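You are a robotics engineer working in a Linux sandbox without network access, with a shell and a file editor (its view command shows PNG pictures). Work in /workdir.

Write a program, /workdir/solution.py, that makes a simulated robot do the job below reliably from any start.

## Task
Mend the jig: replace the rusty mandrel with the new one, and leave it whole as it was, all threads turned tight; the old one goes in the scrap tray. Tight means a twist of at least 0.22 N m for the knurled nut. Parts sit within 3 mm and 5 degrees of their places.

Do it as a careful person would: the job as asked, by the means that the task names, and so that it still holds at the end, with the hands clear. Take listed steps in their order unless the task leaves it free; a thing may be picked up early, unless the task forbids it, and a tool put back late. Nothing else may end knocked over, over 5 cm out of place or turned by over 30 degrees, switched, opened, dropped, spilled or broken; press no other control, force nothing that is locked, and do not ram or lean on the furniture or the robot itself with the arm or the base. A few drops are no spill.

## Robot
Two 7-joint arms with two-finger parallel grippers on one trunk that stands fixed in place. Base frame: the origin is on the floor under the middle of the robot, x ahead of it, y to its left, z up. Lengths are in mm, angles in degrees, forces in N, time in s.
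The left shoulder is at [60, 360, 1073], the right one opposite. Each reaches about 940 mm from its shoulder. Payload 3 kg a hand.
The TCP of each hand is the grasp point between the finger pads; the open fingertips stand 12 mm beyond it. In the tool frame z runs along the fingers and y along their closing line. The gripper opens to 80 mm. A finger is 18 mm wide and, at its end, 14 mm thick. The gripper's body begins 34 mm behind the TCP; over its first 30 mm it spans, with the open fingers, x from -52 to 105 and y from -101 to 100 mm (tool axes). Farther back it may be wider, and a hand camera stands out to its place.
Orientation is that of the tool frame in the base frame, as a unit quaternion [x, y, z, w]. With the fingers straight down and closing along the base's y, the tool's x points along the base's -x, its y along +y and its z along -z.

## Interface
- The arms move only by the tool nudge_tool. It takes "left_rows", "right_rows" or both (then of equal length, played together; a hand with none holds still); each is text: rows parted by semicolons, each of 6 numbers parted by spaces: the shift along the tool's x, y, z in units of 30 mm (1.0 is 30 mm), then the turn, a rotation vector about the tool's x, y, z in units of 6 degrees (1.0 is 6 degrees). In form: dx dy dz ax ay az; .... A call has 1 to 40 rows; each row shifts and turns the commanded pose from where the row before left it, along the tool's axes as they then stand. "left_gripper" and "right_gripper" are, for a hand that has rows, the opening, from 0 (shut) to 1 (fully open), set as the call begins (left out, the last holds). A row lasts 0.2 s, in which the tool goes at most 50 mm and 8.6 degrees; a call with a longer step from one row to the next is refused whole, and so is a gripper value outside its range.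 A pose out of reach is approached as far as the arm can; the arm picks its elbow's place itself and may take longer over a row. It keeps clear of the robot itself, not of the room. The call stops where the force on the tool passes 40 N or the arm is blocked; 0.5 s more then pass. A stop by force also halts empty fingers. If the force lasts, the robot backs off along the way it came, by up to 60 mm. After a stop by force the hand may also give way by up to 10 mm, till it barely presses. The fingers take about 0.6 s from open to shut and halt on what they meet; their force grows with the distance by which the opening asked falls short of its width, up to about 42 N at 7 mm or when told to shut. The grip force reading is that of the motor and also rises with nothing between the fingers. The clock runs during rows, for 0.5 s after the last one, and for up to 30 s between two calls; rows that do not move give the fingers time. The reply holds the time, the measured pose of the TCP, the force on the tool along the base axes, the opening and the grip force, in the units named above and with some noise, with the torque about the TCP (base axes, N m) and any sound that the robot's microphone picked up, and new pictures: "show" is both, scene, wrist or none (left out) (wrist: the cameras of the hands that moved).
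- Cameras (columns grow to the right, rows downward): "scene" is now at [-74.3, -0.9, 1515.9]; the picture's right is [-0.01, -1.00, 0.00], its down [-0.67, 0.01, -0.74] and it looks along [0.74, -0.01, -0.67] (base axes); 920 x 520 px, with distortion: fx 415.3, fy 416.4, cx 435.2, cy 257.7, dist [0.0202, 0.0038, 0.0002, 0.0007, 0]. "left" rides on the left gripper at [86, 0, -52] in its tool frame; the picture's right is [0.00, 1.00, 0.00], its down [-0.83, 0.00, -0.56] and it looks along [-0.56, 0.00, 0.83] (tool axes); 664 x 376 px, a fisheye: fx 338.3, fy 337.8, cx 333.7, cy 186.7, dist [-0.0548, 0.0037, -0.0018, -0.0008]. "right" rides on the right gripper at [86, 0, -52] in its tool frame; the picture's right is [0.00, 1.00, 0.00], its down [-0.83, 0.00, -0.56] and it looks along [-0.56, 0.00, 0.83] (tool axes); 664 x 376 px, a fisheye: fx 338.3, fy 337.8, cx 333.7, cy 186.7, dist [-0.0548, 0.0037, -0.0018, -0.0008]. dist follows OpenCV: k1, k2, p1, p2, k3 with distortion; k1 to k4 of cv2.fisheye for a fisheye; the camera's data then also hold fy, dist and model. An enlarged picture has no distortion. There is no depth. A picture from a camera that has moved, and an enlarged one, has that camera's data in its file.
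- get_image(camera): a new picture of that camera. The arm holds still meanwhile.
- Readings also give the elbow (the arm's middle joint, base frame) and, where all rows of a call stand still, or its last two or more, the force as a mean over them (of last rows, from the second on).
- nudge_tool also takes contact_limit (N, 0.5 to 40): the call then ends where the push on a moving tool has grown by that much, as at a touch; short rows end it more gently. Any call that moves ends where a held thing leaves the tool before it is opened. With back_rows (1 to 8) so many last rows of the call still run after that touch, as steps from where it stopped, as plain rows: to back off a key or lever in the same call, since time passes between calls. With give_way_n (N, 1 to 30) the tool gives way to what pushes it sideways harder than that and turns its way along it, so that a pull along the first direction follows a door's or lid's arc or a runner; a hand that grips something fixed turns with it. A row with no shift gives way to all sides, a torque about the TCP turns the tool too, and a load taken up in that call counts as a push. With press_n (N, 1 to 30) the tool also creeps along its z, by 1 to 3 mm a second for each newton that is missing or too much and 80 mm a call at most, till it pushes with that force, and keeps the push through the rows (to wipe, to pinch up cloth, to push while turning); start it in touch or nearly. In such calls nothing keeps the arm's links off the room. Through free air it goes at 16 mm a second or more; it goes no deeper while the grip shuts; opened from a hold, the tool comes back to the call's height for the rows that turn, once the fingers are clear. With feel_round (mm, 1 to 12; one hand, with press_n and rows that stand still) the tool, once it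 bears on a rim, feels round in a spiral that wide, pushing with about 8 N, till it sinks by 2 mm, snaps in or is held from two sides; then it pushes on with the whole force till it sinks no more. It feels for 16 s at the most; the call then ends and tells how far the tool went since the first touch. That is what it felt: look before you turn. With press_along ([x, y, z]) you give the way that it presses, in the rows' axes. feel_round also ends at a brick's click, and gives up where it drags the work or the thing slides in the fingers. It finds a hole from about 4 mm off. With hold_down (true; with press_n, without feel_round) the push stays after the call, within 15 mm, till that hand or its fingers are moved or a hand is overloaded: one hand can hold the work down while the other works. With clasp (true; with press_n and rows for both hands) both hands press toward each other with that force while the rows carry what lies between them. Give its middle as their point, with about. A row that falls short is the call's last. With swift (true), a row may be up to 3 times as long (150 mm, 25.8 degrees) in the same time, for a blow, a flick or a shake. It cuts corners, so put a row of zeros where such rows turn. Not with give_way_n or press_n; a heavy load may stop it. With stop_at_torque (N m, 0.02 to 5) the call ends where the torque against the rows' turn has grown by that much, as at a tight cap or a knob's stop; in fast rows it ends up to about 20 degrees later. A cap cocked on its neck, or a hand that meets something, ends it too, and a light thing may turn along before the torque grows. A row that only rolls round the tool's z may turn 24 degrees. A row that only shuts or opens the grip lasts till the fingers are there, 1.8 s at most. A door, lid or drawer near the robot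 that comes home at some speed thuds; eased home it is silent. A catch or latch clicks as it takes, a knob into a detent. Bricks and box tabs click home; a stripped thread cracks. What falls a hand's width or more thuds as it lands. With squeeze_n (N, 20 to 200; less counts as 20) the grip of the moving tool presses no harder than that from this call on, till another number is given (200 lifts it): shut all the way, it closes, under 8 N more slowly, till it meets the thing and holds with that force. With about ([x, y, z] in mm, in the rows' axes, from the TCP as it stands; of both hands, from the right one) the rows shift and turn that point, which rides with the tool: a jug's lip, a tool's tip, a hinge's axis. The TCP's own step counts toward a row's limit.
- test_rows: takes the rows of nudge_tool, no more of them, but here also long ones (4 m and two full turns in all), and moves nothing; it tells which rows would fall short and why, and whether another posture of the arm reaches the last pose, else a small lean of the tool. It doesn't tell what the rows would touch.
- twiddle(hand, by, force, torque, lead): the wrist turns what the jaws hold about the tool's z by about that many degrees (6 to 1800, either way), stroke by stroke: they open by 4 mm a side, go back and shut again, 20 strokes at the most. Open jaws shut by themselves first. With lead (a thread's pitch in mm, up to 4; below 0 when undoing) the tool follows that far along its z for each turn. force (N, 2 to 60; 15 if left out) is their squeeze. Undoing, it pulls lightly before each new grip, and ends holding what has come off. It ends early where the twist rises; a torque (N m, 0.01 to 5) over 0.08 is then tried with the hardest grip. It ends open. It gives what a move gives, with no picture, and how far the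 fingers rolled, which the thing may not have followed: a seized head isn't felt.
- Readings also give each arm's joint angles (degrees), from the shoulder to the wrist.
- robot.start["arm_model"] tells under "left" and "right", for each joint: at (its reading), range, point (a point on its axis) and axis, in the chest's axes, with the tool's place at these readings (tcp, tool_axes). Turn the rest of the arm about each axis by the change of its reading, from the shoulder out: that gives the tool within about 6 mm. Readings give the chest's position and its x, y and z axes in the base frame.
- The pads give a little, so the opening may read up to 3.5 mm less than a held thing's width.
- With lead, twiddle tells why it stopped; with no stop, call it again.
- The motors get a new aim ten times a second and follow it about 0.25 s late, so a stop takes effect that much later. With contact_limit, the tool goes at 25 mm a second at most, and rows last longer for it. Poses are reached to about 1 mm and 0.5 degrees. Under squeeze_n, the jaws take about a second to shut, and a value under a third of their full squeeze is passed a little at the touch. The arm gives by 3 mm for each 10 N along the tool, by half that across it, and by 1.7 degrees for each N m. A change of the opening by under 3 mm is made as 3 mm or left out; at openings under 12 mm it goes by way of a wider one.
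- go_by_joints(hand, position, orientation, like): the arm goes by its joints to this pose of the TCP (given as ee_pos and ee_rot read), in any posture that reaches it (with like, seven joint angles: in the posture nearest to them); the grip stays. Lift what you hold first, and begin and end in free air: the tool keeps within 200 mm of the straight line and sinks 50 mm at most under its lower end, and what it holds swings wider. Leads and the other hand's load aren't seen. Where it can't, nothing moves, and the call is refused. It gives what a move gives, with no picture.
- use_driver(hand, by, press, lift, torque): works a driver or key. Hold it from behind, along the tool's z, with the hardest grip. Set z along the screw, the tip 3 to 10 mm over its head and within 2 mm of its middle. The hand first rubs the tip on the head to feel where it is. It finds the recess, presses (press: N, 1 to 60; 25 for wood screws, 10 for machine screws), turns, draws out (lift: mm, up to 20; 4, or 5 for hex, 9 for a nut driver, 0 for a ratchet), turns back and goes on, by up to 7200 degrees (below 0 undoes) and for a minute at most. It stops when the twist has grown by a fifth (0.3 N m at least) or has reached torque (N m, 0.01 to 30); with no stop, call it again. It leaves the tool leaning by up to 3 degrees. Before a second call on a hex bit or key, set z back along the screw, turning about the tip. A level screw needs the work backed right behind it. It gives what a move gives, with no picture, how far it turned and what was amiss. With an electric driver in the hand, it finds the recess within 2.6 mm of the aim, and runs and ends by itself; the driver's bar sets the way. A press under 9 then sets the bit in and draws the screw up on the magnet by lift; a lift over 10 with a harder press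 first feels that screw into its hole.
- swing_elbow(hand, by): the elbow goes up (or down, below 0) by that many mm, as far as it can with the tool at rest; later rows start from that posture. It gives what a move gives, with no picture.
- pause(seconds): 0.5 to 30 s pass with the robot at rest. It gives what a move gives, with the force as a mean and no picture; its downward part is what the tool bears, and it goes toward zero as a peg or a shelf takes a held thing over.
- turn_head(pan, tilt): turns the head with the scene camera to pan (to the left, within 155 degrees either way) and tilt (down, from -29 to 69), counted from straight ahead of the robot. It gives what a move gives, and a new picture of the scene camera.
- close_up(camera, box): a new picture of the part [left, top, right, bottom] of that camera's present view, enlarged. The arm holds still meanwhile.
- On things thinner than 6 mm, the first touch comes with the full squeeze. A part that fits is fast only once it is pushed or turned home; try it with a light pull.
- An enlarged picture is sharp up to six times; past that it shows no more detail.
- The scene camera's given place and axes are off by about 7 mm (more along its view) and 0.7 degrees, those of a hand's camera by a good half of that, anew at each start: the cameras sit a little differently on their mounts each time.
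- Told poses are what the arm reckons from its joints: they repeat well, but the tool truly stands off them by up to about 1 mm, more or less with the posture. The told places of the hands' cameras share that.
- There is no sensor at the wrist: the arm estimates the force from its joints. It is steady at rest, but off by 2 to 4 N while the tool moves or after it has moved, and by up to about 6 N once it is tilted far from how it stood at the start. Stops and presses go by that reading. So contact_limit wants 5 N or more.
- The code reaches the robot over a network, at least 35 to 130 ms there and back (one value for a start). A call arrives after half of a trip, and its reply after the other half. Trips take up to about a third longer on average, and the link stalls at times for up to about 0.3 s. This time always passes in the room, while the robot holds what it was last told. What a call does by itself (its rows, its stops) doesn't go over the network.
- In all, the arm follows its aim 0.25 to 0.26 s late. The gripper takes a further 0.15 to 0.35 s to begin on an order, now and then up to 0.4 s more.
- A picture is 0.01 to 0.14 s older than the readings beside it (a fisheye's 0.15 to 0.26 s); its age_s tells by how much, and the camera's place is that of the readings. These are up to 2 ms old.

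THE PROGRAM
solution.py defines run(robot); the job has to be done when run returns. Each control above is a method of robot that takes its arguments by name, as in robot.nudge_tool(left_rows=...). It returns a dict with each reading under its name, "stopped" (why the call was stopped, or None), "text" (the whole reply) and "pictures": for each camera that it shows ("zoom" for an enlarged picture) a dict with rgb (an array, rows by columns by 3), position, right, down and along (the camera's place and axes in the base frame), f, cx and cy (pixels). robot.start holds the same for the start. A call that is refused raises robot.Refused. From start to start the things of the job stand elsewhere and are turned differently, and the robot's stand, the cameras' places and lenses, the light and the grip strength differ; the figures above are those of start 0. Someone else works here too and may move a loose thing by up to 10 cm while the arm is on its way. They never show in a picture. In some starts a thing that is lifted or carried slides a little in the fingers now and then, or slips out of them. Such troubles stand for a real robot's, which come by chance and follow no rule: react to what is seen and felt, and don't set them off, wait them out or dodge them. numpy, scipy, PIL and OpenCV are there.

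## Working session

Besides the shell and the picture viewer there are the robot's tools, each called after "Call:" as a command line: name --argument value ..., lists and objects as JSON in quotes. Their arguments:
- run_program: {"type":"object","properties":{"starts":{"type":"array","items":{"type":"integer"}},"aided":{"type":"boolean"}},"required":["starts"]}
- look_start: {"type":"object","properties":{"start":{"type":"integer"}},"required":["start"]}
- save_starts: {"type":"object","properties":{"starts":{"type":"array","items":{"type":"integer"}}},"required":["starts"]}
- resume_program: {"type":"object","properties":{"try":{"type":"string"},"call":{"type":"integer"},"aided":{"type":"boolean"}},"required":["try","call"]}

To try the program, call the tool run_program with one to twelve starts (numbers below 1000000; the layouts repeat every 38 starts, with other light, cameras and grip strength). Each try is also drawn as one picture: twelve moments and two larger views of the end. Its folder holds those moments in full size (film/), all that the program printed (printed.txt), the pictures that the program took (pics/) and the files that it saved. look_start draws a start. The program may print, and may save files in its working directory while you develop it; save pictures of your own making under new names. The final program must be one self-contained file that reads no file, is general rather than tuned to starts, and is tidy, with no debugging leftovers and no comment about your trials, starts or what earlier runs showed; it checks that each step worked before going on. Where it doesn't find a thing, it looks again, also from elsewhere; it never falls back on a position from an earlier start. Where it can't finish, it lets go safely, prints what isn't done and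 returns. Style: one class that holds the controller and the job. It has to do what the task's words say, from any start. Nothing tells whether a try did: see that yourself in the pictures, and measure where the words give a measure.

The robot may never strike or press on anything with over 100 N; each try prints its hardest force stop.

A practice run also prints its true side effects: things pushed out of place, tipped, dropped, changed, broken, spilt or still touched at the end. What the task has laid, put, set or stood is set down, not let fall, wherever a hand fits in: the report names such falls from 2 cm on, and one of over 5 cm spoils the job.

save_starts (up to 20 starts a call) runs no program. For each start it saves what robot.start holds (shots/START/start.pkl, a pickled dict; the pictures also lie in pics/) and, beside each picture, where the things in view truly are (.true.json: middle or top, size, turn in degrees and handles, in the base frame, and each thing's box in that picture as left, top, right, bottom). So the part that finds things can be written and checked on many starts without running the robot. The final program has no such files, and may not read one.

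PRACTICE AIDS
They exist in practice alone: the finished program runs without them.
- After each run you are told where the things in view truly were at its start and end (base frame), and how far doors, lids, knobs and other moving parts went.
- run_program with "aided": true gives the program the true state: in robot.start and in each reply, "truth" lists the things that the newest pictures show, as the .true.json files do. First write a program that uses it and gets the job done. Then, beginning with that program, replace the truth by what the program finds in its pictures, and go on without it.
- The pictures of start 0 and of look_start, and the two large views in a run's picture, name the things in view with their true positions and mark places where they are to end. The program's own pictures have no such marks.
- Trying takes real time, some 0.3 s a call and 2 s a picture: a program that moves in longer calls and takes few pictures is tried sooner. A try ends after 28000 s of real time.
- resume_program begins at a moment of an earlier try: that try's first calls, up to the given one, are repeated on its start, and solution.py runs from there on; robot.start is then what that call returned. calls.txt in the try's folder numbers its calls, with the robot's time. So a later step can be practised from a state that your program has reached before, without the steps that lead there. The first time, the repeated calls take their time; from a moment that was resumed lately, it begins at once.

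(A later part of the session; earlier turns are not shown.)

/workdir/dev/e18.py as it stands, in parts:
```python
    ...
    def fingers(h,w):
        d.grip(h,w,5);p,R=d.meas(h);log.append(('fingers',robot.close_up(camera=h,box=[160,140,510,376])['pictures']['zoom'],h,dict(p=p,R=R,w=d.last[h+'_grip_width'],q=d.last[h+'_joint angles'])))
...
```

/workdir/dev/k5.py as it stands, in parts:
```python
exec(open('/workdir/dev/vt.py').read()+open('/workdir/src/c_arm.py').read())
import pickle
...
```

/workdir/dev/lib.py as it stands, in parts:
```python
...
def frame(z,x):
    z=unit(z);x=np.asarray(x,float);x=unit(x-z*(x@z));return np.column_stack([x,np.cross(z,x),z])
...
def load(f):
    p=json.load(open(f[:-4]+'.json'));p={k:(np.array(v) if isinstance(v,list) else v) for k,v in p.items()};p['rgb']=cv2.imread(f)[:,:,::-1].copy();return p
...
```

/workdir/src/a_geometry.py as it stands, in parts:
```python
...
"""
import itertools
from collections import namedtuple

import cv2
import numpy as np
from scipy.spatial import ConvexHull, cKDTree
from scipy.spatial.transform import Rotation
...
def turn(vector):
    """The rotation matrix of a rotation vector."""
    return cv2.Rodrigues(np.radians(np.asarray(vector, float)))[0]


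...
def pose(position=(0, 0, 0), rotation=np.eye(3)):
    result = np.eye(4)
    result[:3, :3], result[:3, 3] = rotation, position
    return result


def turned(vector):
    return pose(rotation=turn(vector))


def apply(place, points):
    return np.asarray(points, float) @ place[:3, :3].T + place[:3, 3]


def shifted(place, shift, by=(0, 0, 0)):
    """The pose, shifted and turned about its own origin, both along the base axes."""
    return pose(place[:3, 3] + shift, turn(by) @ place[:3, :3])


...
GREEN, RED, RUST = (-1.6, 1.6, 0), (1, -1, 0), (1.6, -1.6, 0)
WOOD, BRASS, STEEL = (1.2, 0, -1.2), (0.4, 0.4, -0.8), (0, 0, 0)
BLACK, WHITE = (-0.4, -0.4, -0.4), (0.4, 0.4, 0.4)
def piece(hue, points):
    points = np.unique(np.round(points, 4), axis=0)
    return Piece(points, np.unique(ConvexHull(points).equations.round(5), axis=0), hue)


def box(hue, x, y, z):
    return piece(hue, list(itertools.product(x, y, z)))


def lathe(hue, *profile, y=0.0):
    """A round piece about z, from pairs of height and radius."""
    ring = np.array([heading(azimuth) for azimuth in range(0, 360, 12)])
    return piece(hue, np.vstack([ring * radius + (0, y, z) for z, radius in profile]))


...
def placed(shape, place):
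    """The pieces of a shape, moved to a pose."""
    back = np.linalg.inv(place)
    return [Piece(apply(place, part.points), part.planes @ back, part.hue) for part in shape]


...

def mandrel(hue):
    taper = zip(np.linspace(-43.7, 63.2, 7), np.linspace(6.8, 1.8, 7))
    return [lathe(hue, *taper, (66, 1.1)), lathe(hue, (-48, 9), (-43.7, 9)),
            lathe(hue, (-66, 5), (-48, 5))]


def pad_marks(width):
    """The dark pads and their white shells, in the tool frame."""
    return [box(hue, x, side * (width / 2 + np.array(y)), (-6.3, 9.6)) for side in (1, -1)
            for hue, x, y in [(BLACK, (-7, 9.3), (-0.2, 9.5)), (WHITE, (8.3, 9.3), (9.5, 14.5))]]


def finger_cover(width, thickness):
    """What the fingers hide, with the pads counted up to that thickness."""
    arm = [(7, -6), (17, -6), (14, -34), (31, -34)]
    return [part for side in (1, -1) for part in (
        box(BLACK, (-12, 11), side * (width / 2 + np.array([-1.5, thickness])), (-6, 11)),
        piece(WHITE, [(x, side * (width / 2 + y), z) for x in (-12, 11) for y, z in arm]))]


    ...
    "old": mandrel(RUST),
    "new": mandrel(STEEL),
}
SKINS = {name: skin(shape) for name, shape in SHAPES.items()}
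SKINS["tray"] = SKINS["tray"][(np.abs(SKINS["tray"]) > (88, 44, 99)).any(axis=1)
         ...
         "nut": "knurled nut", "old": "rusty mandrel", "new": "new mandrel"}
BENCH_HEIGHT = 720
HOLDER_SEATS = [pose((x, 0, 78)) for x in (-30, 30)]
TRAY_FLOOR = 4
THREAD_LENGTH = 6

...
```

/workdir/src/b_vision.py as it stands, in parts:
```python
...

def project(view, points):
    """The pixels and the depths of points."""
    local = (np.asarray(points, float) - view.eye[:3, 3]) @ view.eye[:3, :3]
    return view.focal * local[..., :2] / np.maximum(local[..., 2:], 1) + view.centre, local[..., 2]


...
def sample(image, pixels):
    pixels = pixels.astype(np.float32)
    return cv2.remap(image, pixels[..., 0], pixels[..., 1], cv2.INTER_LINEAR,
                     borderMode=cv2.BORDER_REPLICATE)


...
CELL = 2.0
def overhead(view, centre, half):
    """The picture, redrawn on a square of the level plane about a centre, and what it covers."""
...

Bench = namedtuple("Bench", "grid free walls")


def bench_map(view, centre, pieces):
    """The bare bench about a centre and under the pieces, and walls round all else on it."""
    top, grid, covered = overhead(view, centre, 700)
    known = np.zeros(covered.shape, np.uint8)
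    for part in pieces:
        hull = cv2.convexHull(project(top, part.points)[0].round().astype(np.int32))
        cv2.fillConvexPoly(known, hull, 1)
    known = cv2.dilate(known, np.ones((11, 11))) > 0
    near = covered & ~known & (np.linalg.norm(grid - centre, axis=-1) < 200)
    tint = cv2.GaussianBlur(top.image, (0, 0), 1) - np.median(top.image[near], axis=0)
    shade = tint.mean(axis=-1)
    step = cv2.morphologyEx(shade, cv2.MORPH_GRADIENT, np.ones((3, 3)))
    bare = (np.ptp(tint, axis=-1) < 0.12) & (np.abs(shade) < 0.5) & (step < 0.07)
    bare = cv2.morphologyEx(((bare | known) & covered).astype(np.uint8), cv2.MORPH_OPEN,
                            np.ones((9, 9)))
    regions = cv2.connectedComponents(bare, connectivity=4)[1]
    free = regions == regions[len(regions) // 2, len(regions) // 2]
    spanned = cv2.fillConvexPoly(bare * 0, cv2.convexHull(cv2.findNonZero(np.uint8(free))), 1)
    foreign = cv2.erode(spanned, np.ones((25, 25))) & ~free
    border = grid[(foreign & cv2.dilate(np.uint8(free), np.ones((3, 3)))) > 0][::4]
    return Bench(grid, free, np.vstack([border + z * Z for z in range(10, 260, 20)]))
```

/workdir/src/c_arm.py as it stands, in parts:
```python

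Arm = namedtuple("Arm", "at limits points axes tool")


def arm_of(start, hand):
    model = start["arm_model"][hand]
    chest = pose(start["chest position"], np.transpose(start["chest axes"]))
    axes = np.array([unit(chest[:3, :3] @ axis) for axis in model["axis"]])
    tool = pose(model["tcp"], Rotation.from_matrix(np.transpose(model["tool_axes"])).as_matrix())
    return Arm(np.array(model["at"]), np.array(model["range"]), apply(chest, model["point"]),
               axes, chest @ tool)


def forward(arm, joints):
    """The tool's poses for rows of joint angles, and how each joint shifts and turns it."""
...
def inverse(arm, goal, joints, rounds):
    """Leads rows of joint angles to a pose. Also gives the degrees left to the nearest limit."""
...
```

View /workdir/dev/m.png

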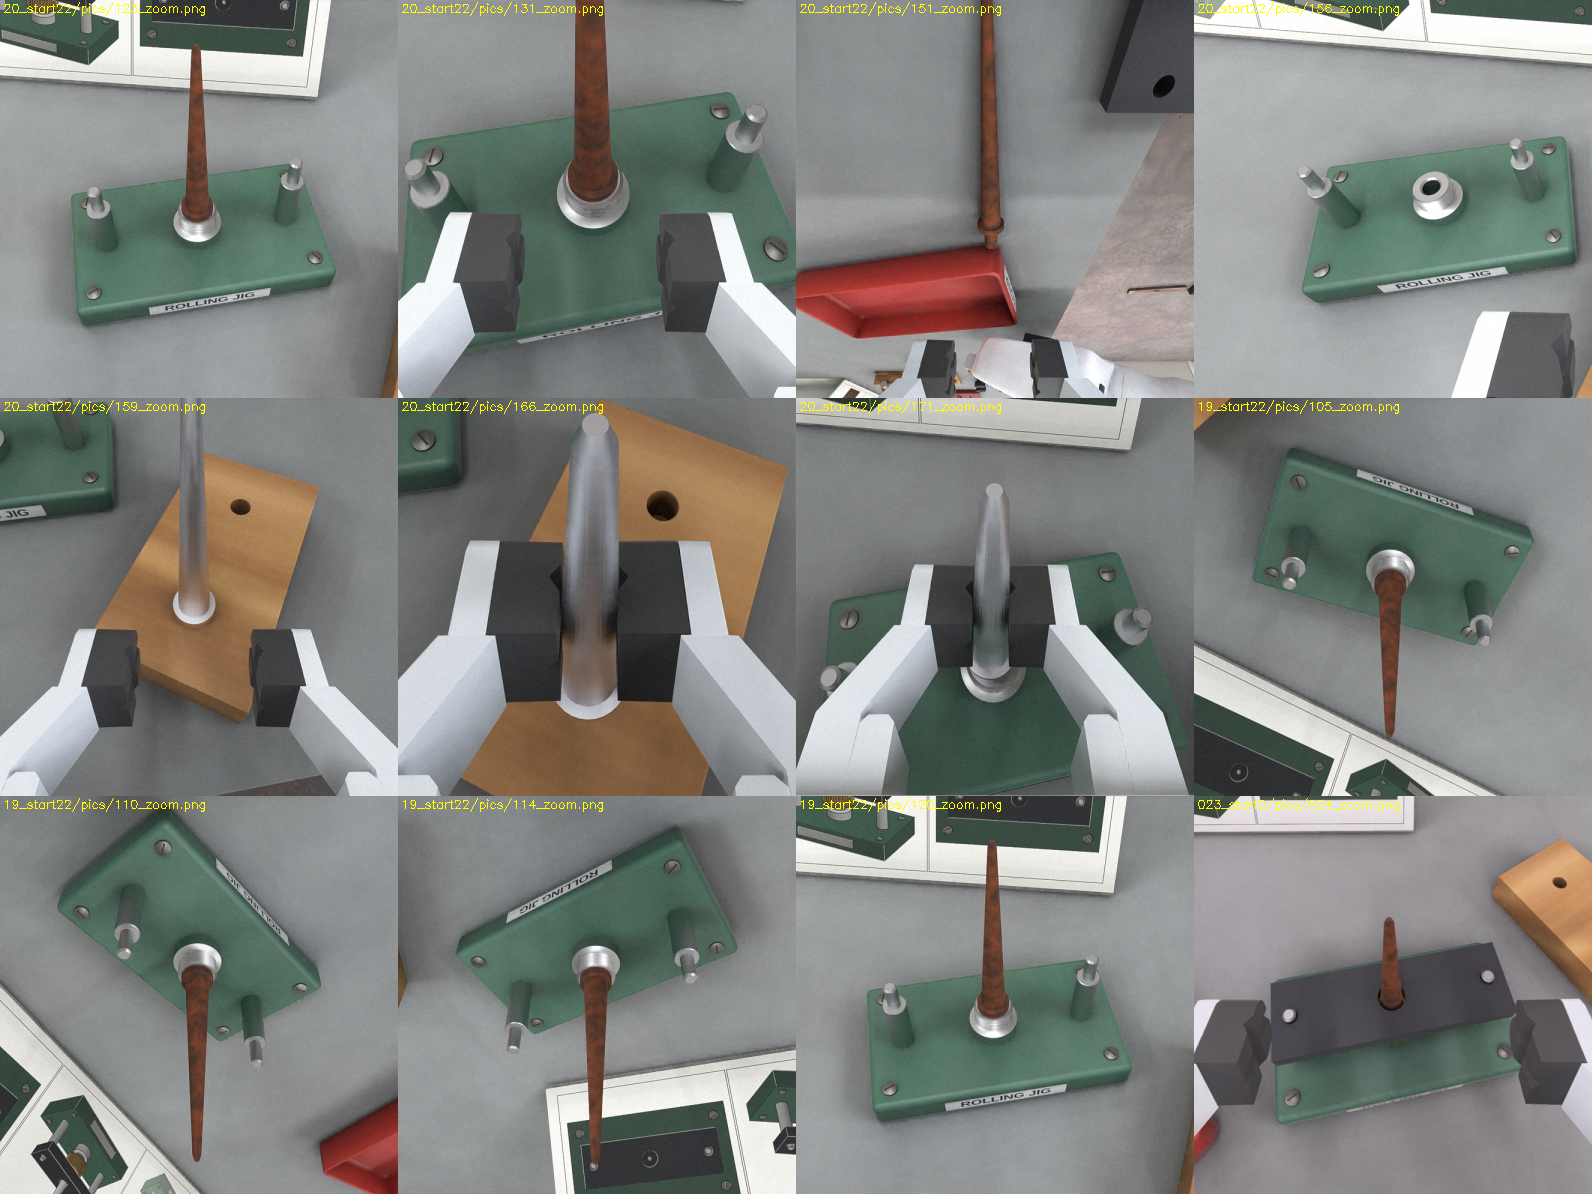

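View /workdir/dev/m2.png

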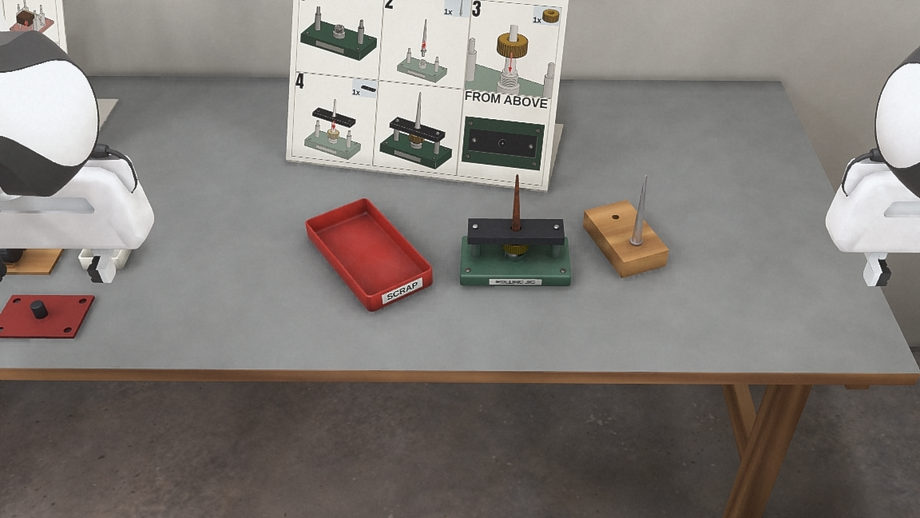

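```bash
cd /workdir && cut -c1-210 runs/012_start0/printed.txt | head -70; echo; cut -c1-220 runs/017_start22/printed.txt | head -30
```

```text
free t 187.9 [748.9 -39.1 763.5] err [-0.1 -0.1 -0.5] [-0.22 -0.37 -0.29] F [2.1, 1.7, -4.5] T [-0.36, -0.74, -0.67] w 0.0 31.7 q [  40   58  -14   88 -132   36  -18] 
press 3 t 189.1 [753.3 -38.6 763.8] err [-2.4  0.4 -0.2] [-0.22 -0.37 -0.29] F [-4.8, -0.4, -3.8] T [-0.38, -0.93, -0.67] w 0.0 32.0 q [  40   58  -14   86 -132   36  -18] 
  y -7 t 190.0 [753.4 -38.5 763.7] err [-2.3 -1.5 -0.3] [-0.31 -0.37 -0.36] F [-7.3, -4.4, -2.6] T [-0.35, -0.93, -0.7] w 0.0 31.7 q [  40   58  -14   86 -132   36  -18] 
  y -5 t 190.8 [753.  -37.9 763.7] err [-2.7 -2.9 -0.3] [-0.24 -0.46 -0.45] F [-6.7, -6.6, -2.9] T [-0.31, -0.92, -0.7] w 0.0 31.5 q [  40   58  -14   86 -132   36  -18] 
  y -3 t 191.6 [753.2 -37.1 763.6] err [-2.5 -4.1 -0.4] [-0.27 -0.37 -0.61] F [-9.6, -9.8, -2.1] T [-0.29, -1.03, -0.66] w 0.0 31.9 q [  40   59  -14   86 -131   36  -19] 
  y -1 t 192.5 [752.5 -33.9 763.3] err [-3.2 -2.9 -0.7] [-0.24 -0.3  -0.45] F [-8.0, -5.1, -5.8] T [-0.36, -1.05, -0.85] w 0.0 31.4 q [  40   59  -13   86 -131   36  -19] 
  y 2 t 193.3 [752.6 -33.8 762.8] err [-3.1 -5.8 -1.2] [-0.3  -0.3  -0.77] F [-9.3, -9.9, -4.6] T [-0.33, -1.09, -0.91] w 0.0 31.4 q [  40   59  -13   86 -130   36  -20] 
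  y 6 t 194.2 [752.9 -33.3 762.3] err [-2.8 -9.3 -1.7] [-0.36 -0.37 -1.09] F [-12.4, -18.3, -1.9] T [-0.27, -1.02, -0.89] w 0.0 31.7 q [  40   59  -13   86 -130   36  -20] 
   nut [785.0, -30.0, 764.0] -132.0 0 real 32
free t 196.2 [749.1 -38.5 764.6] err [0.1 0.5 0.6] [0.31 0.11 0.36] F [1.2, 0.7, -4.5] T [-0.39, -0.72, -0.59] w 0.0 31.9 q [  40   58  -14   88 -134   35  -17] 
press 6 t 197.6 [753.7 -38.8 765.1] err [-5.   0.2  1.1] [0.31 0.2  0.36] F [-12.9, -3.0, -2.3] T [-0.39, -0.96, -0.49] w 0.0 32.0 q [  39   58  -14   86 -133   35  -17] 
  y -7 t 198.5 [753.8 -38.7 765.1] err [-4.9 -1.7  1.1] [0.35 0.11 0.1 ] F [-14.3, -6.5, -1.7] T [-0.39, -0.97, -0.53] w 0.0 32.4 q [  39   58  -14   86 -133   35  -17] 
  y -5 t 199.3 [753.9 -38.6 765. ] err [-4.8 -3.6  1. ] [0.41 0.11 0.01] F [-15.8, -10.0, -0.9] T [-0.36, -0.98, -0.59] w 0.0 32.0 q [  39   58  -14   86 -133   35  -18] 
  y -3 t 200.2 [753.9 -38.5 765. ] err [-4.8 -5.5  1. ] [ 0.38  0.11 -0.15] F [-17.3, -13.6, 0.1] T [-0.35, -0.99, -0.61] w 0.0 31.2 q [  39   58  -14   86 -132   35  -18] 
  y -1 t 201.0 [753.9 -38.4 765. ] err [-4.8 -7.4  1. ] [ 0.36 -0.05 -0.31] F [-18.6, -17.0, 0.4] T [-0.32, -1.0, -0.66] w 0.0 31.8 q [  39   58  -13   86 -132   35  -18] 
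  y 2 t 201.8 [752.9 -34.4 763.7] err [-5.8 -6.4 -0.3] [ 0.29  0.11 -0.22] F [-16.8, -13.7, -1.1] T [-0.28, -0.94, -0.61] w 0.0 31.2 q [  40   59  -13   86 -132   35  -19] 
  y 6 t 202.7 [752.7 -33.3 762.8] err [-6.  -9.3 -1.2] [ 0.21  0.2  -0.69] F [-17.9, -21.1, -0.6] T [-0.26, -0.93, -0.66] w 0.0 31.5 q [  40   59  -13   86 -131   35  -19] 
   nut [785.0, -30.0, 764.0] -133.0 0 real 59
free t 204.5 [749.2 -38.8 763.3] err [ 0.2  0.2 -0.7] [-0.2   0.11  0.28] F [0.7, 1.2, -5.1] T [-0.35, -0.83, -0.7] w 0.0 32.0 q [  40   58  -14   88 -133   35  -18] 
press 9 t 206.2 [754.  -38.5 764.4] err [-7.7  0.5  0.4] [-0.17  0.11  0.44] F [-20.7, -6.9, 1.9] T [-0.22, -1.04, -0.34] w 0.0 31.4 q [  39   58  -14   86 -133   35  -18] 
  y -7 t 207.0 [754.  -38.4 764.3] err [-7.7 -1.4  0.3] [-0.1  -0.05  0.35] F [-21.9, -8.7, 2.5] T [-0.25, -1.05, -0.41] w 0.0 31.4 q [  39   58  -14   86 -133   35  -18] 
  y -5 t 207.8 [754.1 -38.4 764.3] err [-7.6 -3.4  0.3] [-0.13 -0.05  0.19] F [-23.2, -12.3, 3.2] T [-0.21, -1.08, -0.44] w 0.0 31.9 q [  39   58  -14   86 -133   35  -18] 
  y -3 t 208.7 [754.  -38.3 764.3] err [-7.7 -5.3  0.3] [-0.09 -0.05 -0.07] F [-22.2, -15.4, 3.6] T [-0.21, -1.09, -0.48] w 0.0 32.2 q [  39   58  -14   86 -132   35  -18] 
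  y -1 t 209.5 [754.1 -38.2 764.3] err [-7.6 -7.2  0.3] [-0.12 -0.05 -0.23] F [-25.7, -19.3, 4.9] T [-0.18, -1.11, -0.55] w 0.0 31.6 q [  39   59  -14   86 -132   35  -19] 
  y 2 t 210.4 [753.7 -37.5 764.1] err [-8.  -9.5  0.1] [-0.15 -0.05 -0.38] F [-24.9, -22.5, 2.8] T [-0.18, -1.08, -0.58] w 0.0 31.2 q [  40   59  -14   86 -131   35  -19] 
  y 6 t 211.2 [752.9 -33.4 762.5] err [-8.8 -9.4 -1.5] [-0.27  0.11 -0.61] F [-24.9, -22.9, 2.2] T [-0.2, -1.04, -0.59] w 0.0 31.5 q [  40   59  -13   86 -130   35  -20] 
   nut [785.0, -30.0, 764.0] -133.0 0 real 84
free turn t 218.1 [781.8 -29.9 767.4] err [0. 0. 0.] [0. 0. 0.] F [2.2, 1.2, -6.5] T [-0.29, -1.04, -0.44] w 42.5 0.2 q [  37   62  -13   78 -134   31  -19] stopped in row 6 (right hand): the torque grew by the
tq 0.2 t 221.9 [781.6 -30.6 767.3] err [0. 0. 0.] [0. 0. 0.] F [0.7, -0.2, -9.1] T [-0.05, -1.34, -0.51] w 35.4 42.1 q [  36   62  -13   78 -139   30  -16] stopped in row 3 (right hand): the torque grew by the 
stopped in row 3 (right hand): the torque grew by the amount asked; the commanded pose is now the measured one
   nut [785.0, -30.0, 764.0] -133.0 0 real 109
tq 0.35 t 226.9 [782.6 -30.3 767.3] err [0. 0. 0.] [0. 0. 0.] F [1.5, -0.6, -5.8] T [-0.2, -0.95, -0.59] w 35.4 42.1 q [  36   62  -13   78 -140   30  -16] stopped in row 3 (right hand): the torque grew by the 
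stopped in row 3 (right hand): the torque grew by the amount asked; the commanded pose is now the measured one
   nut [785.0, -30.0, 764.0] -133.0 0 real 124
tq 0.5 t 237.2 [783.1 -29.6 767.5] err [ 1.01 -0.33  0.5 ] [-0.35  0.13  0.7 ] F [4.7, -2.2, -6.8] T [-0.22, -0.95, -0.33] w 34.5 39.0 q [  38   64  -11   76 -108   40  -37] 
None
   nut [785.0, -30.0, 764.0] -135.0 0 real 147
free t 246.8 [748.7 -21.4 763.5] err [-0.3 -0.4 -0.5] [-0.15  0.2  -0.38] F [2.5, 0.5, -6.3] T [-0.26, -0.9, -0.46] w 0.0 33.0 q [  41   59  -14   85 -129   35  -20] 
press 9 t 248.4 [754.  -20.7 763.9] err [-7.7  0.3 -0.1] [-0.08  0.2  -0.48] F [-17.6, -4.1, -0.1] T [-0.41, -0.94, -0.73] w 0.0 32.7 q [  41   60  -14   84 -128   34  -21] 
  y -7 t 249.3 [754.  -20.8 763.9] err [-7.7  2.2 -0.1] [-0.08  0.36 -0.48] F [-16.8, -0.7, -0.4] T [-0.4, -0.91, -0.7] w 0.0 32.1 q [  41   60  -14   84 -128   34  -21] 
  y -5 t 250.1 [754.  -20.8 763.9] err [-7.7  4.2 -0.1] [-0.06  0.27 -0.32] F [-15.5, 2.7, -1.1] T [-0.41, -0.89, -0.59] w 0.0 32.5 q [  41   60  -14   84 -129   34  -21] 
  y -3 t 250.9 [753.8 -20.9 763.9] err [-7.9  6.1 -0.1] [0.   0.36 0.  ] F [-14.1, 6.4, -1.7] T [-0.41, -0.87, -0.53] w 0.0 32.4 q [  41   60  -14   84 -129   34  -20] 
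  y -1 t 251.8 [753.7 -21.  763.9] err [-8.   8.  -0.1] [0.03 0.36 0.16] F [-12.8, 9.9, -2.5] T [-0.4, -0.89, -0.48] w 0.0 32.5 q [  41   60  -14   84 -130   34  -20] 
  y 2 t 252.7 [753.5 -22.  764.1] err [-8.2 10.   0.1] [0.08 0.36 0.48] F [-10.8, 14.2, -2.6] T [-0.46, -0.78, -0.47] w 0.0 32.2 q [  41   60  -14   84 -130   34  -20] 
  y 6 t 253.5 [753.  -25.4 763.6] err [-8.7 10.6 -0.4] [0.02 0.36 0.57] F [-12.2, 14.6, -4.2] T [-0.46, -0.97, -0.47] w 0.0 32.4 q [  41   59  -14   85 -131   34  -19] 
   nut [785.0, -30.0, 764.0] -134.0 0 real 179

6 [-9.0, 4.1, 1.3] None
   nut [785.0, -80.0, 770.0] -107.0 0
2 [-8.5, 5.9, 1.5] None
   nut [785.0, -80.0, 770.0] -99.0 0
-2 [-10.3, 6.5, 1.2] None
   nut [785.0, -80.0, 770.0] -91.0 0
-6 [-7.1, 5.1, 0.3] None
   nut [785.0, -80.0, 770.0] -70.0 2
-12 [-6.9, 1.5, -0.3] None
   nut [785.0, -80.0, 770.0] -46.0 0
6 [-7.7, 3.3, 1.7] None
   nut [785.0, -80.0, 770.0] -40.0 0
2 [-6.8, 4.0, 1.4] None
   nut [785.0, -80.0, 770.0] -37.0 0
-2 [-8.7, 4.0, 0.6] None
   nut [785.0, -80.0, 770.0] -15.0 0
-6 [-8.9, 6.2, 0.8] None
   nut [785.0, -80.0, 770.0] -8.0 0
-12 [-6.6, 2.4, 0.7] None
   nut [785.0, -80.0, 770.0] 15.0 0
pull t 92.8 [782.3 -79.7 781.3] err [ 0.24 -0.27  0.3 ] [ 0.05  0.22 -0.05] F [-2.7, 1.1, -4.1] T [0.22, -0.54, -0.18] w 35.0 42.9 q [  39   70  -12   60 -127   23  -31] 
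   nut [785.0, -80.0, 779.0] 15.0 0
```

```bash
cd /workdir && for s in 3 4 6 15 2 10; do echo "# $s"; cut -c1-150 runs/018_start$s/printed.txt | head -16; done; python - <<'E'
import pickle
s=pickle.load(open('shots/0/start.pkl','rb'))
print(s['arm_model']['left']['range']);print({k:{a:b for a,b in v.items() if a!='rgb'} for k,v in s['pictures'].items()});print(s['left_ee_rot'],s['left_ee_pos'])
log=pickle.load(open('runs/023_start0/calib.pkl','rb'))[0]
for l in log[:4]: print(l[0],{a:b for a,b in l[1].items() if a!='rgb'})
E
```

```text
# 3
moved [0. 0. 0.] [  34   39  -15  117 -140   44   -9] [-0.1 -0.3 -0. ]
g 26.2 [0 0 0] 0 w39.7 [0 0 0] 2 w8.5 
l 27.9 [0 0 0] 0 w39.7 [1 0 0] 1 w8.5 
c 30.8 [-1  0  0] 0 w39.7 [1 0 0] 1 w8.5 
b 33.6 [0 0 0] 0 w39.7 [1 0 0] 1 w8.5 
   >> 36.6 stopped in row 11 (right hand): the held thing left the tool; the commanded pose is now the measured one
c 36.6 [-1  0 -1] 0 w39.7 [ -34  -16 -100] 34 w0.0 stopped in row 11 (r
   >> 39.4 heard: thud, thud
b 39.4 [ 0  0 -2] 2 w39.7 [-147  -64 -852] 94 w0.0 
c 42.3 [-1  0 -2] 2 w39.7 [ -66   -4 -872] 94 w0.0 
b 45.1 [ 0  1 -2] 2 w39.7 [-146  -64 -851] 94 w0.0 
c 48.0 [ 0  0 -2] 2 w39.7 [ -67   -4 -873] 94 w0.0 
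b 50.8 [ 0  0 -1] 2 w39.7 [-146  -64 -852] 94 w0.0 
e 61.5 [ 0  0 -1] 2 w39.7 [-146  -64 -852] 94 w0.0 
[547.0, -268.0, 6.0] [636.0, 90.0, 896.0]
# 4
moved [0. 0. 0.] [  16   51  -13   92 -134   34  -19] [ 0.2 -0.6  0.3]
g 24.3 [0 0 0] 0 w39.6 [0 0 0] 1 w8.6 
l 26.0 [0 0 1] 0 w39.6 [0 0 0] 1 w8.9 
c 28.9 [0 0 0] 0 w39.6 [0 0 0] 1 w8.9 
b 31.7 [0 0 0] 0 w39.6 [0 0 0] 1 w8.9 
c 34.5 [ 1  0 -2] 3 w39.6 [0 0 0] 1 w8.9 
b 37.3 [ 0  0 -3] 3 w39.6 [0 0 1] 1 w8.9 
c 40.1 [ 0  0 -2] 3 w39.6 [-1  0  0] 1 w8.9 
b 43.0 [ 1  0 -2] 3 w39.6 [0 1 1] 1 w8.9 
c 45.8 [ 1  0 -6] 6 w39.6 [-1  0  0] 1 w8.9 
b 48.6 [ 0  0 -5] 6 w39.6 [0 0 1] 1 w8.9 
e 59.2 [ 0  0 -5] 6 w39.6 [0 0 0] 1 w8.9 
[819.0, -338.0, 857.0] [634.0, 39.0, 892.0]
# 6
moved [0. 0. 0.] [  28   42  -18  112 -139   41   -8] [-0.   0.1  0.1]
g 23.3 [0 0 0] 0 w39.8 [0 0 0] 0 w8.6 
l 24.9 [0 0 0] 0 w39.8 [-1  0  0] 1 w8.6 
c 27.7 [-1  0  0] 0 w39.8 [0 0 0] 1 w8.6 
b 30.5 [0 0 0] 0 w39.8 [0 0 0] 1 w8.6 
c 33.2 [0 0 0] 0 w39.8 [ 0  0 -1] 1 w8.6 
b 36.0 [ 0  0 -1] 1 w39.8 [-1  0 -1] 1 w8.2 
c 38.8 [ 0  0 -1] 0 w39.8 [-1  0 -1] 0 w8.2 
b 41.6 [-1 -1  0] 0 w39.8 [-1  0 -2] 0 w8.2 
c 44.3 [ 0  0 -1] 0 w39.8 [-1  0 -1] 1 w8.2 
b 47.1 [0 0 0] 1 w39.8 [-1  1 -1] 1 w8.2 
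e 57.6 [0 0 0] 1 w39.8 [-1  1 -1] 0 w8.2 
[728.0, -294.0, 857.0] [634.0, 40.0, 899.0]
# 15
   >> 12.3 stopped in row 5 (left hand): the held thing left the tool; the commanded pose is now the measured one
moved [0. 0. 0.] [  30   40  -17  115 -140   42   -8] [ 0.2 -0.7 -0.2]
g 23.9 [0 0 0] 0 w0.0 [0 0 0] 1 w8.4 
l 25.7 [1 0 0] 0 w0.0 [0 0 0] 1 w8.4 
c 28.6 [ 61 -61  -2] 0 w0.0 [ 0 -1  0] 0 w8.4 
b 31.5 [2 0 0] 0 w0.0 [0 0 0] 1 w8.4 
c 34.3 [ 60 -60  -1] 0 w0.0 [0 0 0] 1 w8.4 
b 37.2 [1 0 0] 0 w0.0 [0 0 0] 1 w8.6 
c 40.0 [ 60 -60   0] 0 w0.0 [ 0 -1  0] 0 w8.6 
b 42.9 [ 1 -1 -1] 0 w0.0 [ 0  0 -1] 1 w8.6 
c 45.8 [ 60 -60  -1] 0 w0.0 [0 0 0] 1 w8.6 
b 48.6 [ 1  0 -1] 0 w0.0 [ 1 -1 -1] 0 w8.6 
e 59.3 [ 1  0 -1] 0 w0.0 [ 1 -1  0] 0 w8.6 
[715.0, -263.0, 859.0] [735.0, -30.0, 782.0]
# 2
moved [0. 0. 0.] [  39   36  -14  122 -141   47   -8] [-0.3 -0.4 -0.2]
g 24.2 [0 0 0] 0 w39.5 [0 0 0] 1 w8.7 
l 26.2 [0 0 0] 0 w39.5 [0 0 0] 1 w8.7 
c 29.0 [-1  0  0] 1 w39.5 [0 0 0] 1 w8.7 
b 31.8 [0 0 0] 0 w39.5 [0 0 0] 1 w8.7 
c 34.6 [-1  0  0] 1 w39.5 [0 1 0] 1 w8.7 
b 37.5 [0 0 0] 1 w39.5 [0 0 0] 1 w8.7 
c 40.3 [ 0  0 -1] 0 w39.5 [0 1 0] 1 w8.7 
b 43.1 [0 0 0] 1 w39.5 [0 0 0] 1 w8.7 
c 45.9 [-1  0  0] 1 w39.5 [0 0 0] 0 w8.7 
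b 48.7 [-1  0 -1] 1 w39.5 [0 0 0] 1 w8.7 
e 59.3 [-1  0  0] 1 w39.5 [0 0 0] 1 w8.7 
[655.0, -162.0, 859.0] [635.0, 90.0, 897.0]
# 10
moved [0. 0. 0.] [  29   45  -18  106 -138   38  -10] [-0.1 -0.6 -0. ]
g 23.4 [0 0 0] 0 w39.8 [0 0 0] 1 w8.6 
l 25.0 [0 0 1] 0 w39.8 [-1  0  0] 1 w8.6 
c 27.8 [0 0 0] 1 w39.8 [-1  0 -1] 0 w8.6 
b 30.6 [0 0 0] 0 w39.8 [0 0 0] 0 w8.6 
c 33.4 [-1  1  0] 1 w39.8 [-1  0  0] 1 w8.6 
b 36.1 [0 0 0] 0 w39.8 [-1 -1  0] 1 w8.6 
c 38.9 [-1  1  0] 0 w39.8 [0 0 0] 0 w8.6 
b 41.7 [-1  0  0] 0 w39.8 [-1 -1  0] 0 w8.6 
c 44.5 [-1  1  0] 1 w39.8 [0 0 0] 1 w8.6 
b 47.2 [0 1 1] 0 w39.8 [ 0 -1  0] 0 w8.6 
e 57.8 [0 1 0] 0 w39.8 [ 0 -1  0] 1 w8.6 
[755.0, -264.0, 858.0] [635.0, 92.0, 897.0]
[[-164.0, 164.0], [-99.0, 99.0], [-164.0, 164.0], [6.0, 174.0], [-164.0, 164.0], [-33.0, 179.0], [-209.0, 119.0]]
{'scene': {'position': array([-7.4300e+01, -9.0000e-01,  1.5159e+03]), 'right': array([-0.01  , -0.9999,  0.    ]), 'down': array([-0.6694,  0.0067, -0.7429]), 'along': array([ 0.7428, -0.0075, -0.6694]), 'f': 415.3, 'cx': 435.2, 'cy': 257.7, 'fy': 416.4, 'dist': array([0.0202, 0.0038, 0.0002, 0.0007, 0.    ]), 'model': 'radial', 'age_s': 0.045}, 'right': {'position': array([ 471.8, -255.4, 1090.4]), 'right': array([ 2.2e-03,  1.0e+00, -4.0e-04]), 'down': array([ 0.8279, -0.0016,  0.5609]), 'along': array([ 0.5609, -0.0016, -0.8279]), 'f': 338.3, 'cx': 333.7, 'cy': 186.7, 'fy': 337.8, 'dist': array([-0.0548,  0.0037, -0.0018, -0.0008]), 'model': 'fisheye', 'age_s': 0.243}, 'left': {'position': array([ 450.1,  210.3, 1054.4]), 'right': array([ 0.0022,  1.    , -0.001 ]), 'down': array([ 0.8275, -0.0012,  0.5615]), 'along': array([ 0.5615, -0.0021, -0.8275]), 'f': 338.3, 'cx': 333.7, 'cy': 186.7, 'fy': 337.8, 'dist': array([-0.0548,  0.0037, -0.0018, -0.0008]), 'model':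 'fisheye', 'age_s': 0.223}}
[0.0, 1.0, 0.0, 0.001] [535.5, 210.6, 1002.7]
scene {'position': array([-7.4300e+01, -1.0000e-01,  1.5159e+03]), 'right': array([-0.001, -1.   ,  0.   ]), 'down': array([-6.694e-01,  6.000e-04, -7.429e-01]), 'along': array([ 7.429e-01, -7.000e-04, -6.694e-01]), 'f': 850.0, 'cx': 500.9, 'cy': 260.1, 'age_s': 0.043}
jig {'position': array([ 639.3,  -30.6, 1022. ]), 'right': array([ 0.0026,  1.    , -0.0013]), 'down': array([ 0.8273, -0.0014,  0.5617]), 'along': array([ 0.5617, -0.0025, -0.8273]), 'f': 829.4, 'cx': 327.8, 'cy': 454.3, 'age_s': 0.249}
jig {'position': array([785.5, 149.4, 925.4]), 'right': array([ 1.    , -0.0024, -0.0019]), 'down': array([ 3.000e-04, -5.556e-01,  8.315e-01]), 'along': array([-0.003 , -0.8315, -0.5556]), 'f': 624.0, 'cx': 331.0, 'cy': 474.0, 'age_s': 0.248}
fingers {'position': array([785.5, 149.4, 925.4]), 'right': array([ 1.    , -0.0024, -0.002 ]), 'down': array([ 3.000e-04, -5.556e-01,  8.315e-01]), 'along': array([-0.003 , -0.8315, -0.5556]), 'f': 486.0, 'cx': 328.6, 'cy': 189.6, 'age_s': 0.24}
```

```bash
cd /workdir && python - <<'E'
import re
a=open('src/a_geometry.py').read()
a=a.replace('''import itertools
from collections import namedtuple
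''','''import functools
import itertools
from collections import Counter, namedtuple
''').replace("from scipy.spatial import ConvexHull, cKDTree","from scipy.spatial import ConvexHull")
a=a.replace('''def mandrel(hue):''','''def lowest(shape, places):
    """The height of a shape's lowest point at one pose or at many."""
    points = np.vstack([part.points for part in shape])
    return (places[..., 2, :3] @ points.T).min(axis=-1) + places[..., 2, 3]


def gap(shape, place, points):
    """How far the points stay from a shape at a pose, counted up to 30."""
    local, least = apply(np.linalg.inv(place), points), 30.0

    def within(corners):
        inside = (local > corners.min(axis=0) - least) & (local < corners.max(axis=0) + least)
        return local[inside.all(axis=1)]

    local = within(np.vstack([part.points for part in shape]))
    for part in shape:
        depths = within(part.points) @ part.planes[:, :3].T + part.planes[:, 3]
        least = depths.max(axis=1).min(initial=least)
    return least


def mandrel(hue):''')
a=a.replace('''    arm = [(7, -6), (17, -6), (14, -34), (31, -34)]
    return [part for side in (1, -1) for part in (''','''    arm = [(7, -6), (17, -6), (14, -34), (31, -34)]
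    return [PALM] + [part for side in (1, -1) for part in (''')
a=a.replace('''def pad_marks(width):''','''PALM = piece(WHITE, [(side * x, y, z) for side in (1, -1) for y in (-102, 102)
                     for x, z in ((22, -34), (32, -55), (32, -103))])


@functools.cache
def hand_shape(width):
    """The pads, then the fingers, the gripper's body, the wrist and the camera on its stalk."""
    sides = [side * (width / 2 + np.array([0, 14, 7, 27])) for side in (1, -1)]
    cube = [box(BLACK, *[(-13.7, 13.7)] * 3)]
    return [*[box(BLACK, (-9, 9), y[:2], (-7, 12)) for y in sides],
            *[box(WHITE, (-10, 10), y[2:], (-34, -7)) for y in sides],
            PALM, box(BLACK, (-52, -30), (-18, 18), (-68, -34)),
            lathe(WHITE, (-230, 50), (-103, 50)),
            piece(BLACK, [(x, y, z + dz) for x, z in ((25, -97), (78, -62))
                          for y in (-10, 10) for dz in (-12, 12)]),
            *placed(cube, pose((86, 0, -52), turn(-34 * Y)))]


def swept_hand(width):
    """The room that a hand needs to come or leave along its fingers."""
    return [part for back in (0, 0.5, 1)
            for part in placed(hand_shape(width), pose(-back * STANDOFF * Z))]


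def pad_marks(width):''')
a=a.replace('''BENCH_HEIGHT = 720
''','''BENCH_HEIGHT = 720
STANDOFF = 45
WORKING_ROOM = [box(STEEL, (-130, 50), (-70, 70), (0, 300))]
''')
a=a.replace('''    "new": mandrel(STEEL),
}''','''    "new": mandrel(STEEL),
    "scrap": mandrel(tuple(-np.array(RUST))),
}''')
open('src/a_geometry.py','w').write(a)

b=open('src/b_vision.py').read()
i=b.index('Bench = namedtuple')
b=b[:i]+'''Bench = namedtuple("Bench", "grid free walls")


def painted(size, outlines):
    """A mask that holds the convex hulls of sets of pixels."""
    mask = np.zeros(size, np.uint8)
    for pixels in outlines:
        cv2.fillConvexPoly(mask, cv2.convexHull(np.round(pixels).astype(np.int32)), 1)
    return mask


def bench_map(view, centre, pieces):
    """The bare bench about a centre, and walls round all that stands on it but the pieces."""
    top, grid, covered = overhead(view, centre, 540)
    known = painted(covered.shape, [project(top, part.points)[0] for part in pieces])
    known = cv2.dilate(known, np.ones((31, 31))) > 0
    near = covered & ~known & (np.linalg.norm(grid - centre, axis=-1) < 200)
    tint = cv2.GaussianBlur(top.image, (0, 0), 1) - np.median(top.image[near], axis=0)
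    shade = tint.mean(axis=-1)
    step = cv2.morphologyEx(shade, cv2.MORPH_GRADIENT, np.ones((3, 3)))
    bare = covered & (np.ptp(tint, axis=-1) < 0.12) & (np.abs(shade) < 0.5) & (step < 0.07)
    bare = cv2.morphologyEx(np.uint8(bare), cv2.MORPH_OPEN, np.ones((9, 9)))
    regions = cv2.connectedComponents(bare, connectivity=4)[1]
    free = np.uint8(regions == np.bincount(regions[near & (bare > 0)]).argmax())
    spanned = cv2.erode(painted(free.shape, [cv2.findNonZero(free)]), np.ones((25, 25)))
    border = grid[(spanned & cv2.dilate(free, np.ones((3, 3))) > free) & ~known][::4]
    return Bench(grid, free, np.vstack([border + z * Z for z in range(10, 260, 20)]))


def free_places(bench, pieces, name, stance, bias):
    """Poses of a part on the bare bench and clear of the pieces, each with a cost."""
    def cells(points):
        return (points - bench.grid[0, 0])[..., :2] * (1, -1) / CELL

    taken = painted(bench.free.shape, [cells(part.points) for part in pieces])
    room = cv2.distanceTransform(np.uint8(bench.free > taken), cv2.DIST_L2, 5) * CELL
    centres, found = bench.grid[::8, ::8][room[::8, ::8] > 15], []
    for yaw in range(0, 360, 15):
        place = turned(yaw * Z) @ stance
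        margins = sample(room, cells(centres[:, None] + apply(place, SKINS[name][::7]))).min(axis=1)
        costs = bias(centres) + 0.6 * np.maximum(0, 45 - margins)
        found += [(costs[k], shifted(place, centres[k]))
                  for k in np.argsort(np.where(margins > 8, costs, np.inf))[:25] if margins[k] > 8]
    return found
'''
b=b.replace('''def project(view, points):''','''def box_round(lens, points):
    """The part of a camera's own picture that holds points given in the camera's frame."""
    across = np.linalg.norm(points[:, :2], axis=1, keepdims=True) + 1e-9
    angles = np.arctan2(across, points[:, 2:])
    radii = angles + lens["dist"][0] * angles ** 3 if lens["model"] == "fisheye" else np.tan(angles)
    pixels = lens["f"] * radii * points[:, :2] / across + (lens["cx"], lens["cy"])
    size = np.array(lens["rgb"].shape[1::-1])
    low = np.clip(pixels.min(axis=0) - 22, 0, size - 90)
    return np.r_[low, np.clip(pixels.max(axis=0) + 22, low + 90, size)].astype(int).tolist()


def project(view, points):''')
open('src/b_vision.py','w').write(b)

c=open('src/c_arm.py').read()
c=c.replace('''Arm = namedtuple("Arm", "at limits points axes tool")
''','''# -------------------------------------------------------------------------------------- arms

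Arm = namedtuple("Arm", "at limits points axes tool shoulder")
SIDES = {"left": 1, "right": -1}
HOME = np.array([12, 0, 0, 130, 0, 50, 17])
SEEDS = np.array([[20, 40, 0, 90, *wrist, roll] for wrist in ((0, 60), (-130, 40), (130, 40))
                  for roll in (-150, -45, 60)])
''').replace("axes, chest @ tool)","axes, chest @ tool, apply(chest, (60, 360 * SIDES[hand], 0)))")
c+='''

def follow(arm, joints, goals):
    """The postures in which straight moves from a posture end, and their slack."""
    start = forward(arm, joints[None])[0][0]
    turns = Rotation.from_matrix(goals[:, :3, :3] @ start[:3, :3].T).as_rotvec()
    joints, passed = np.tile(joints, (len(goals), 1)), True
    for share in np.linspace(0, 1, 9)[1:]:
        between = start + share * (goals - start)
        between[:, :3, :3] = Rotation.from_rotvec(share * turns).as_matrix() @ start[:3, :3]
        joints, slack = inverse(arm, between, joints, 2)
        passed &= slack > 2
    return joints, np.where(passed, slack, -1)


def postures(arm, joints, goals, detour, probes):
    """For each goal the best posture and its ease, which is its slack there and nearby.

    A posture that no straight move leads to costs the detour, and is tried for the first goals
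    only. The probes are further poses, counted from the goal, that the arm has to reach.
    """
    first = np.arange(min(len(goals), 80))
    which = np.r_[np.arange(len(goals)), np.repeat(first, len(SEEDS))]
    tools = goals[which]
    others = inverse(arm, tools[len(goals):], np.tile(SEEDS, (len(first), 1)), 22)
    joints, slack = map(np.concatenate, zip(follow(arm, joints, goals), others))
    farther, higher = tools.copy(), pose(110 * Z) @ tools
    farther[:, :3, 3] += 0.012 * (tools[:, :3, 3] - arm.shoulder)
    for nearby in (farther, higher, *[tools @ probe for probe in probes]):
        live = slack > 4
        if live.any():
            slack[live] = np.minimum(slack[live], inverse(arm, nearby[live], joints[live], 2)[1])
    ease = np.where(slack > 4, np.minimum(slack, 25), -np.inf)
    ease[len(goals):] -= detour
    order = np.lexsort((-ease, which))
    best = order[np.searchsorted(which[order], np.arange(len(goals)))]
    return joints[best], ease[best]
'''
open('src/c_arm.py','w').write(c)
E
python - <<'E'
import pickle
s=pickle.load(open('/workdir/shots/0/start.pkl','rb'))
print(s['arm_model']['left']['point'],s['chest axes'])
E
grep -h "test_rows\|every row\|fall short\|reach" -r runs/*/printed.txt | cut -c1-300 | head
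```

```text
[[60.0, 360.0, 0.0], [60.0, 360.0, 0.0], [41.1, 364.2, 315.4], [119.7, 339.5, 320.4], [451.2, 236.8, 136.5], [451.2, 236.8, 136.5], [535.4, 210.8, 29.7]] [[1.0, -0.0004, 0.0], [0.0004, 1.0, 0.0], [0.0, 0.0, 1.0]]
{'stopped': None, 'text': 'every row is in reach', 'every row is in reach': '', 'truth': [{'name': 'new mandrel', 'centre': [802.0, -197.0, 798.0], 'size': [18.0, 18.0, 132.0], 'yaw': -68.0, 'tilt': 0, 'foot_top_z': [732.0, 864.0]}, {'name': 'paper rest', 'centre': [785.0, -30.0, 782.0], 'size': [12
{'stopped': None, 'text': 'every row is in reach', 'every row is in reach': '', 'truth': [{'name': 'new mandrel', 'centre': [659.0, -221.0, 798.0], 'size': [18.0, 18.0, 132.0], 'yaw': -112.0, 'tilt': 0, 'foot_top_z': [732.0, 864.0]}, {'name': 'paper rest', 'centre': [735.0, -30.0, 782.0], 'size': [1
```

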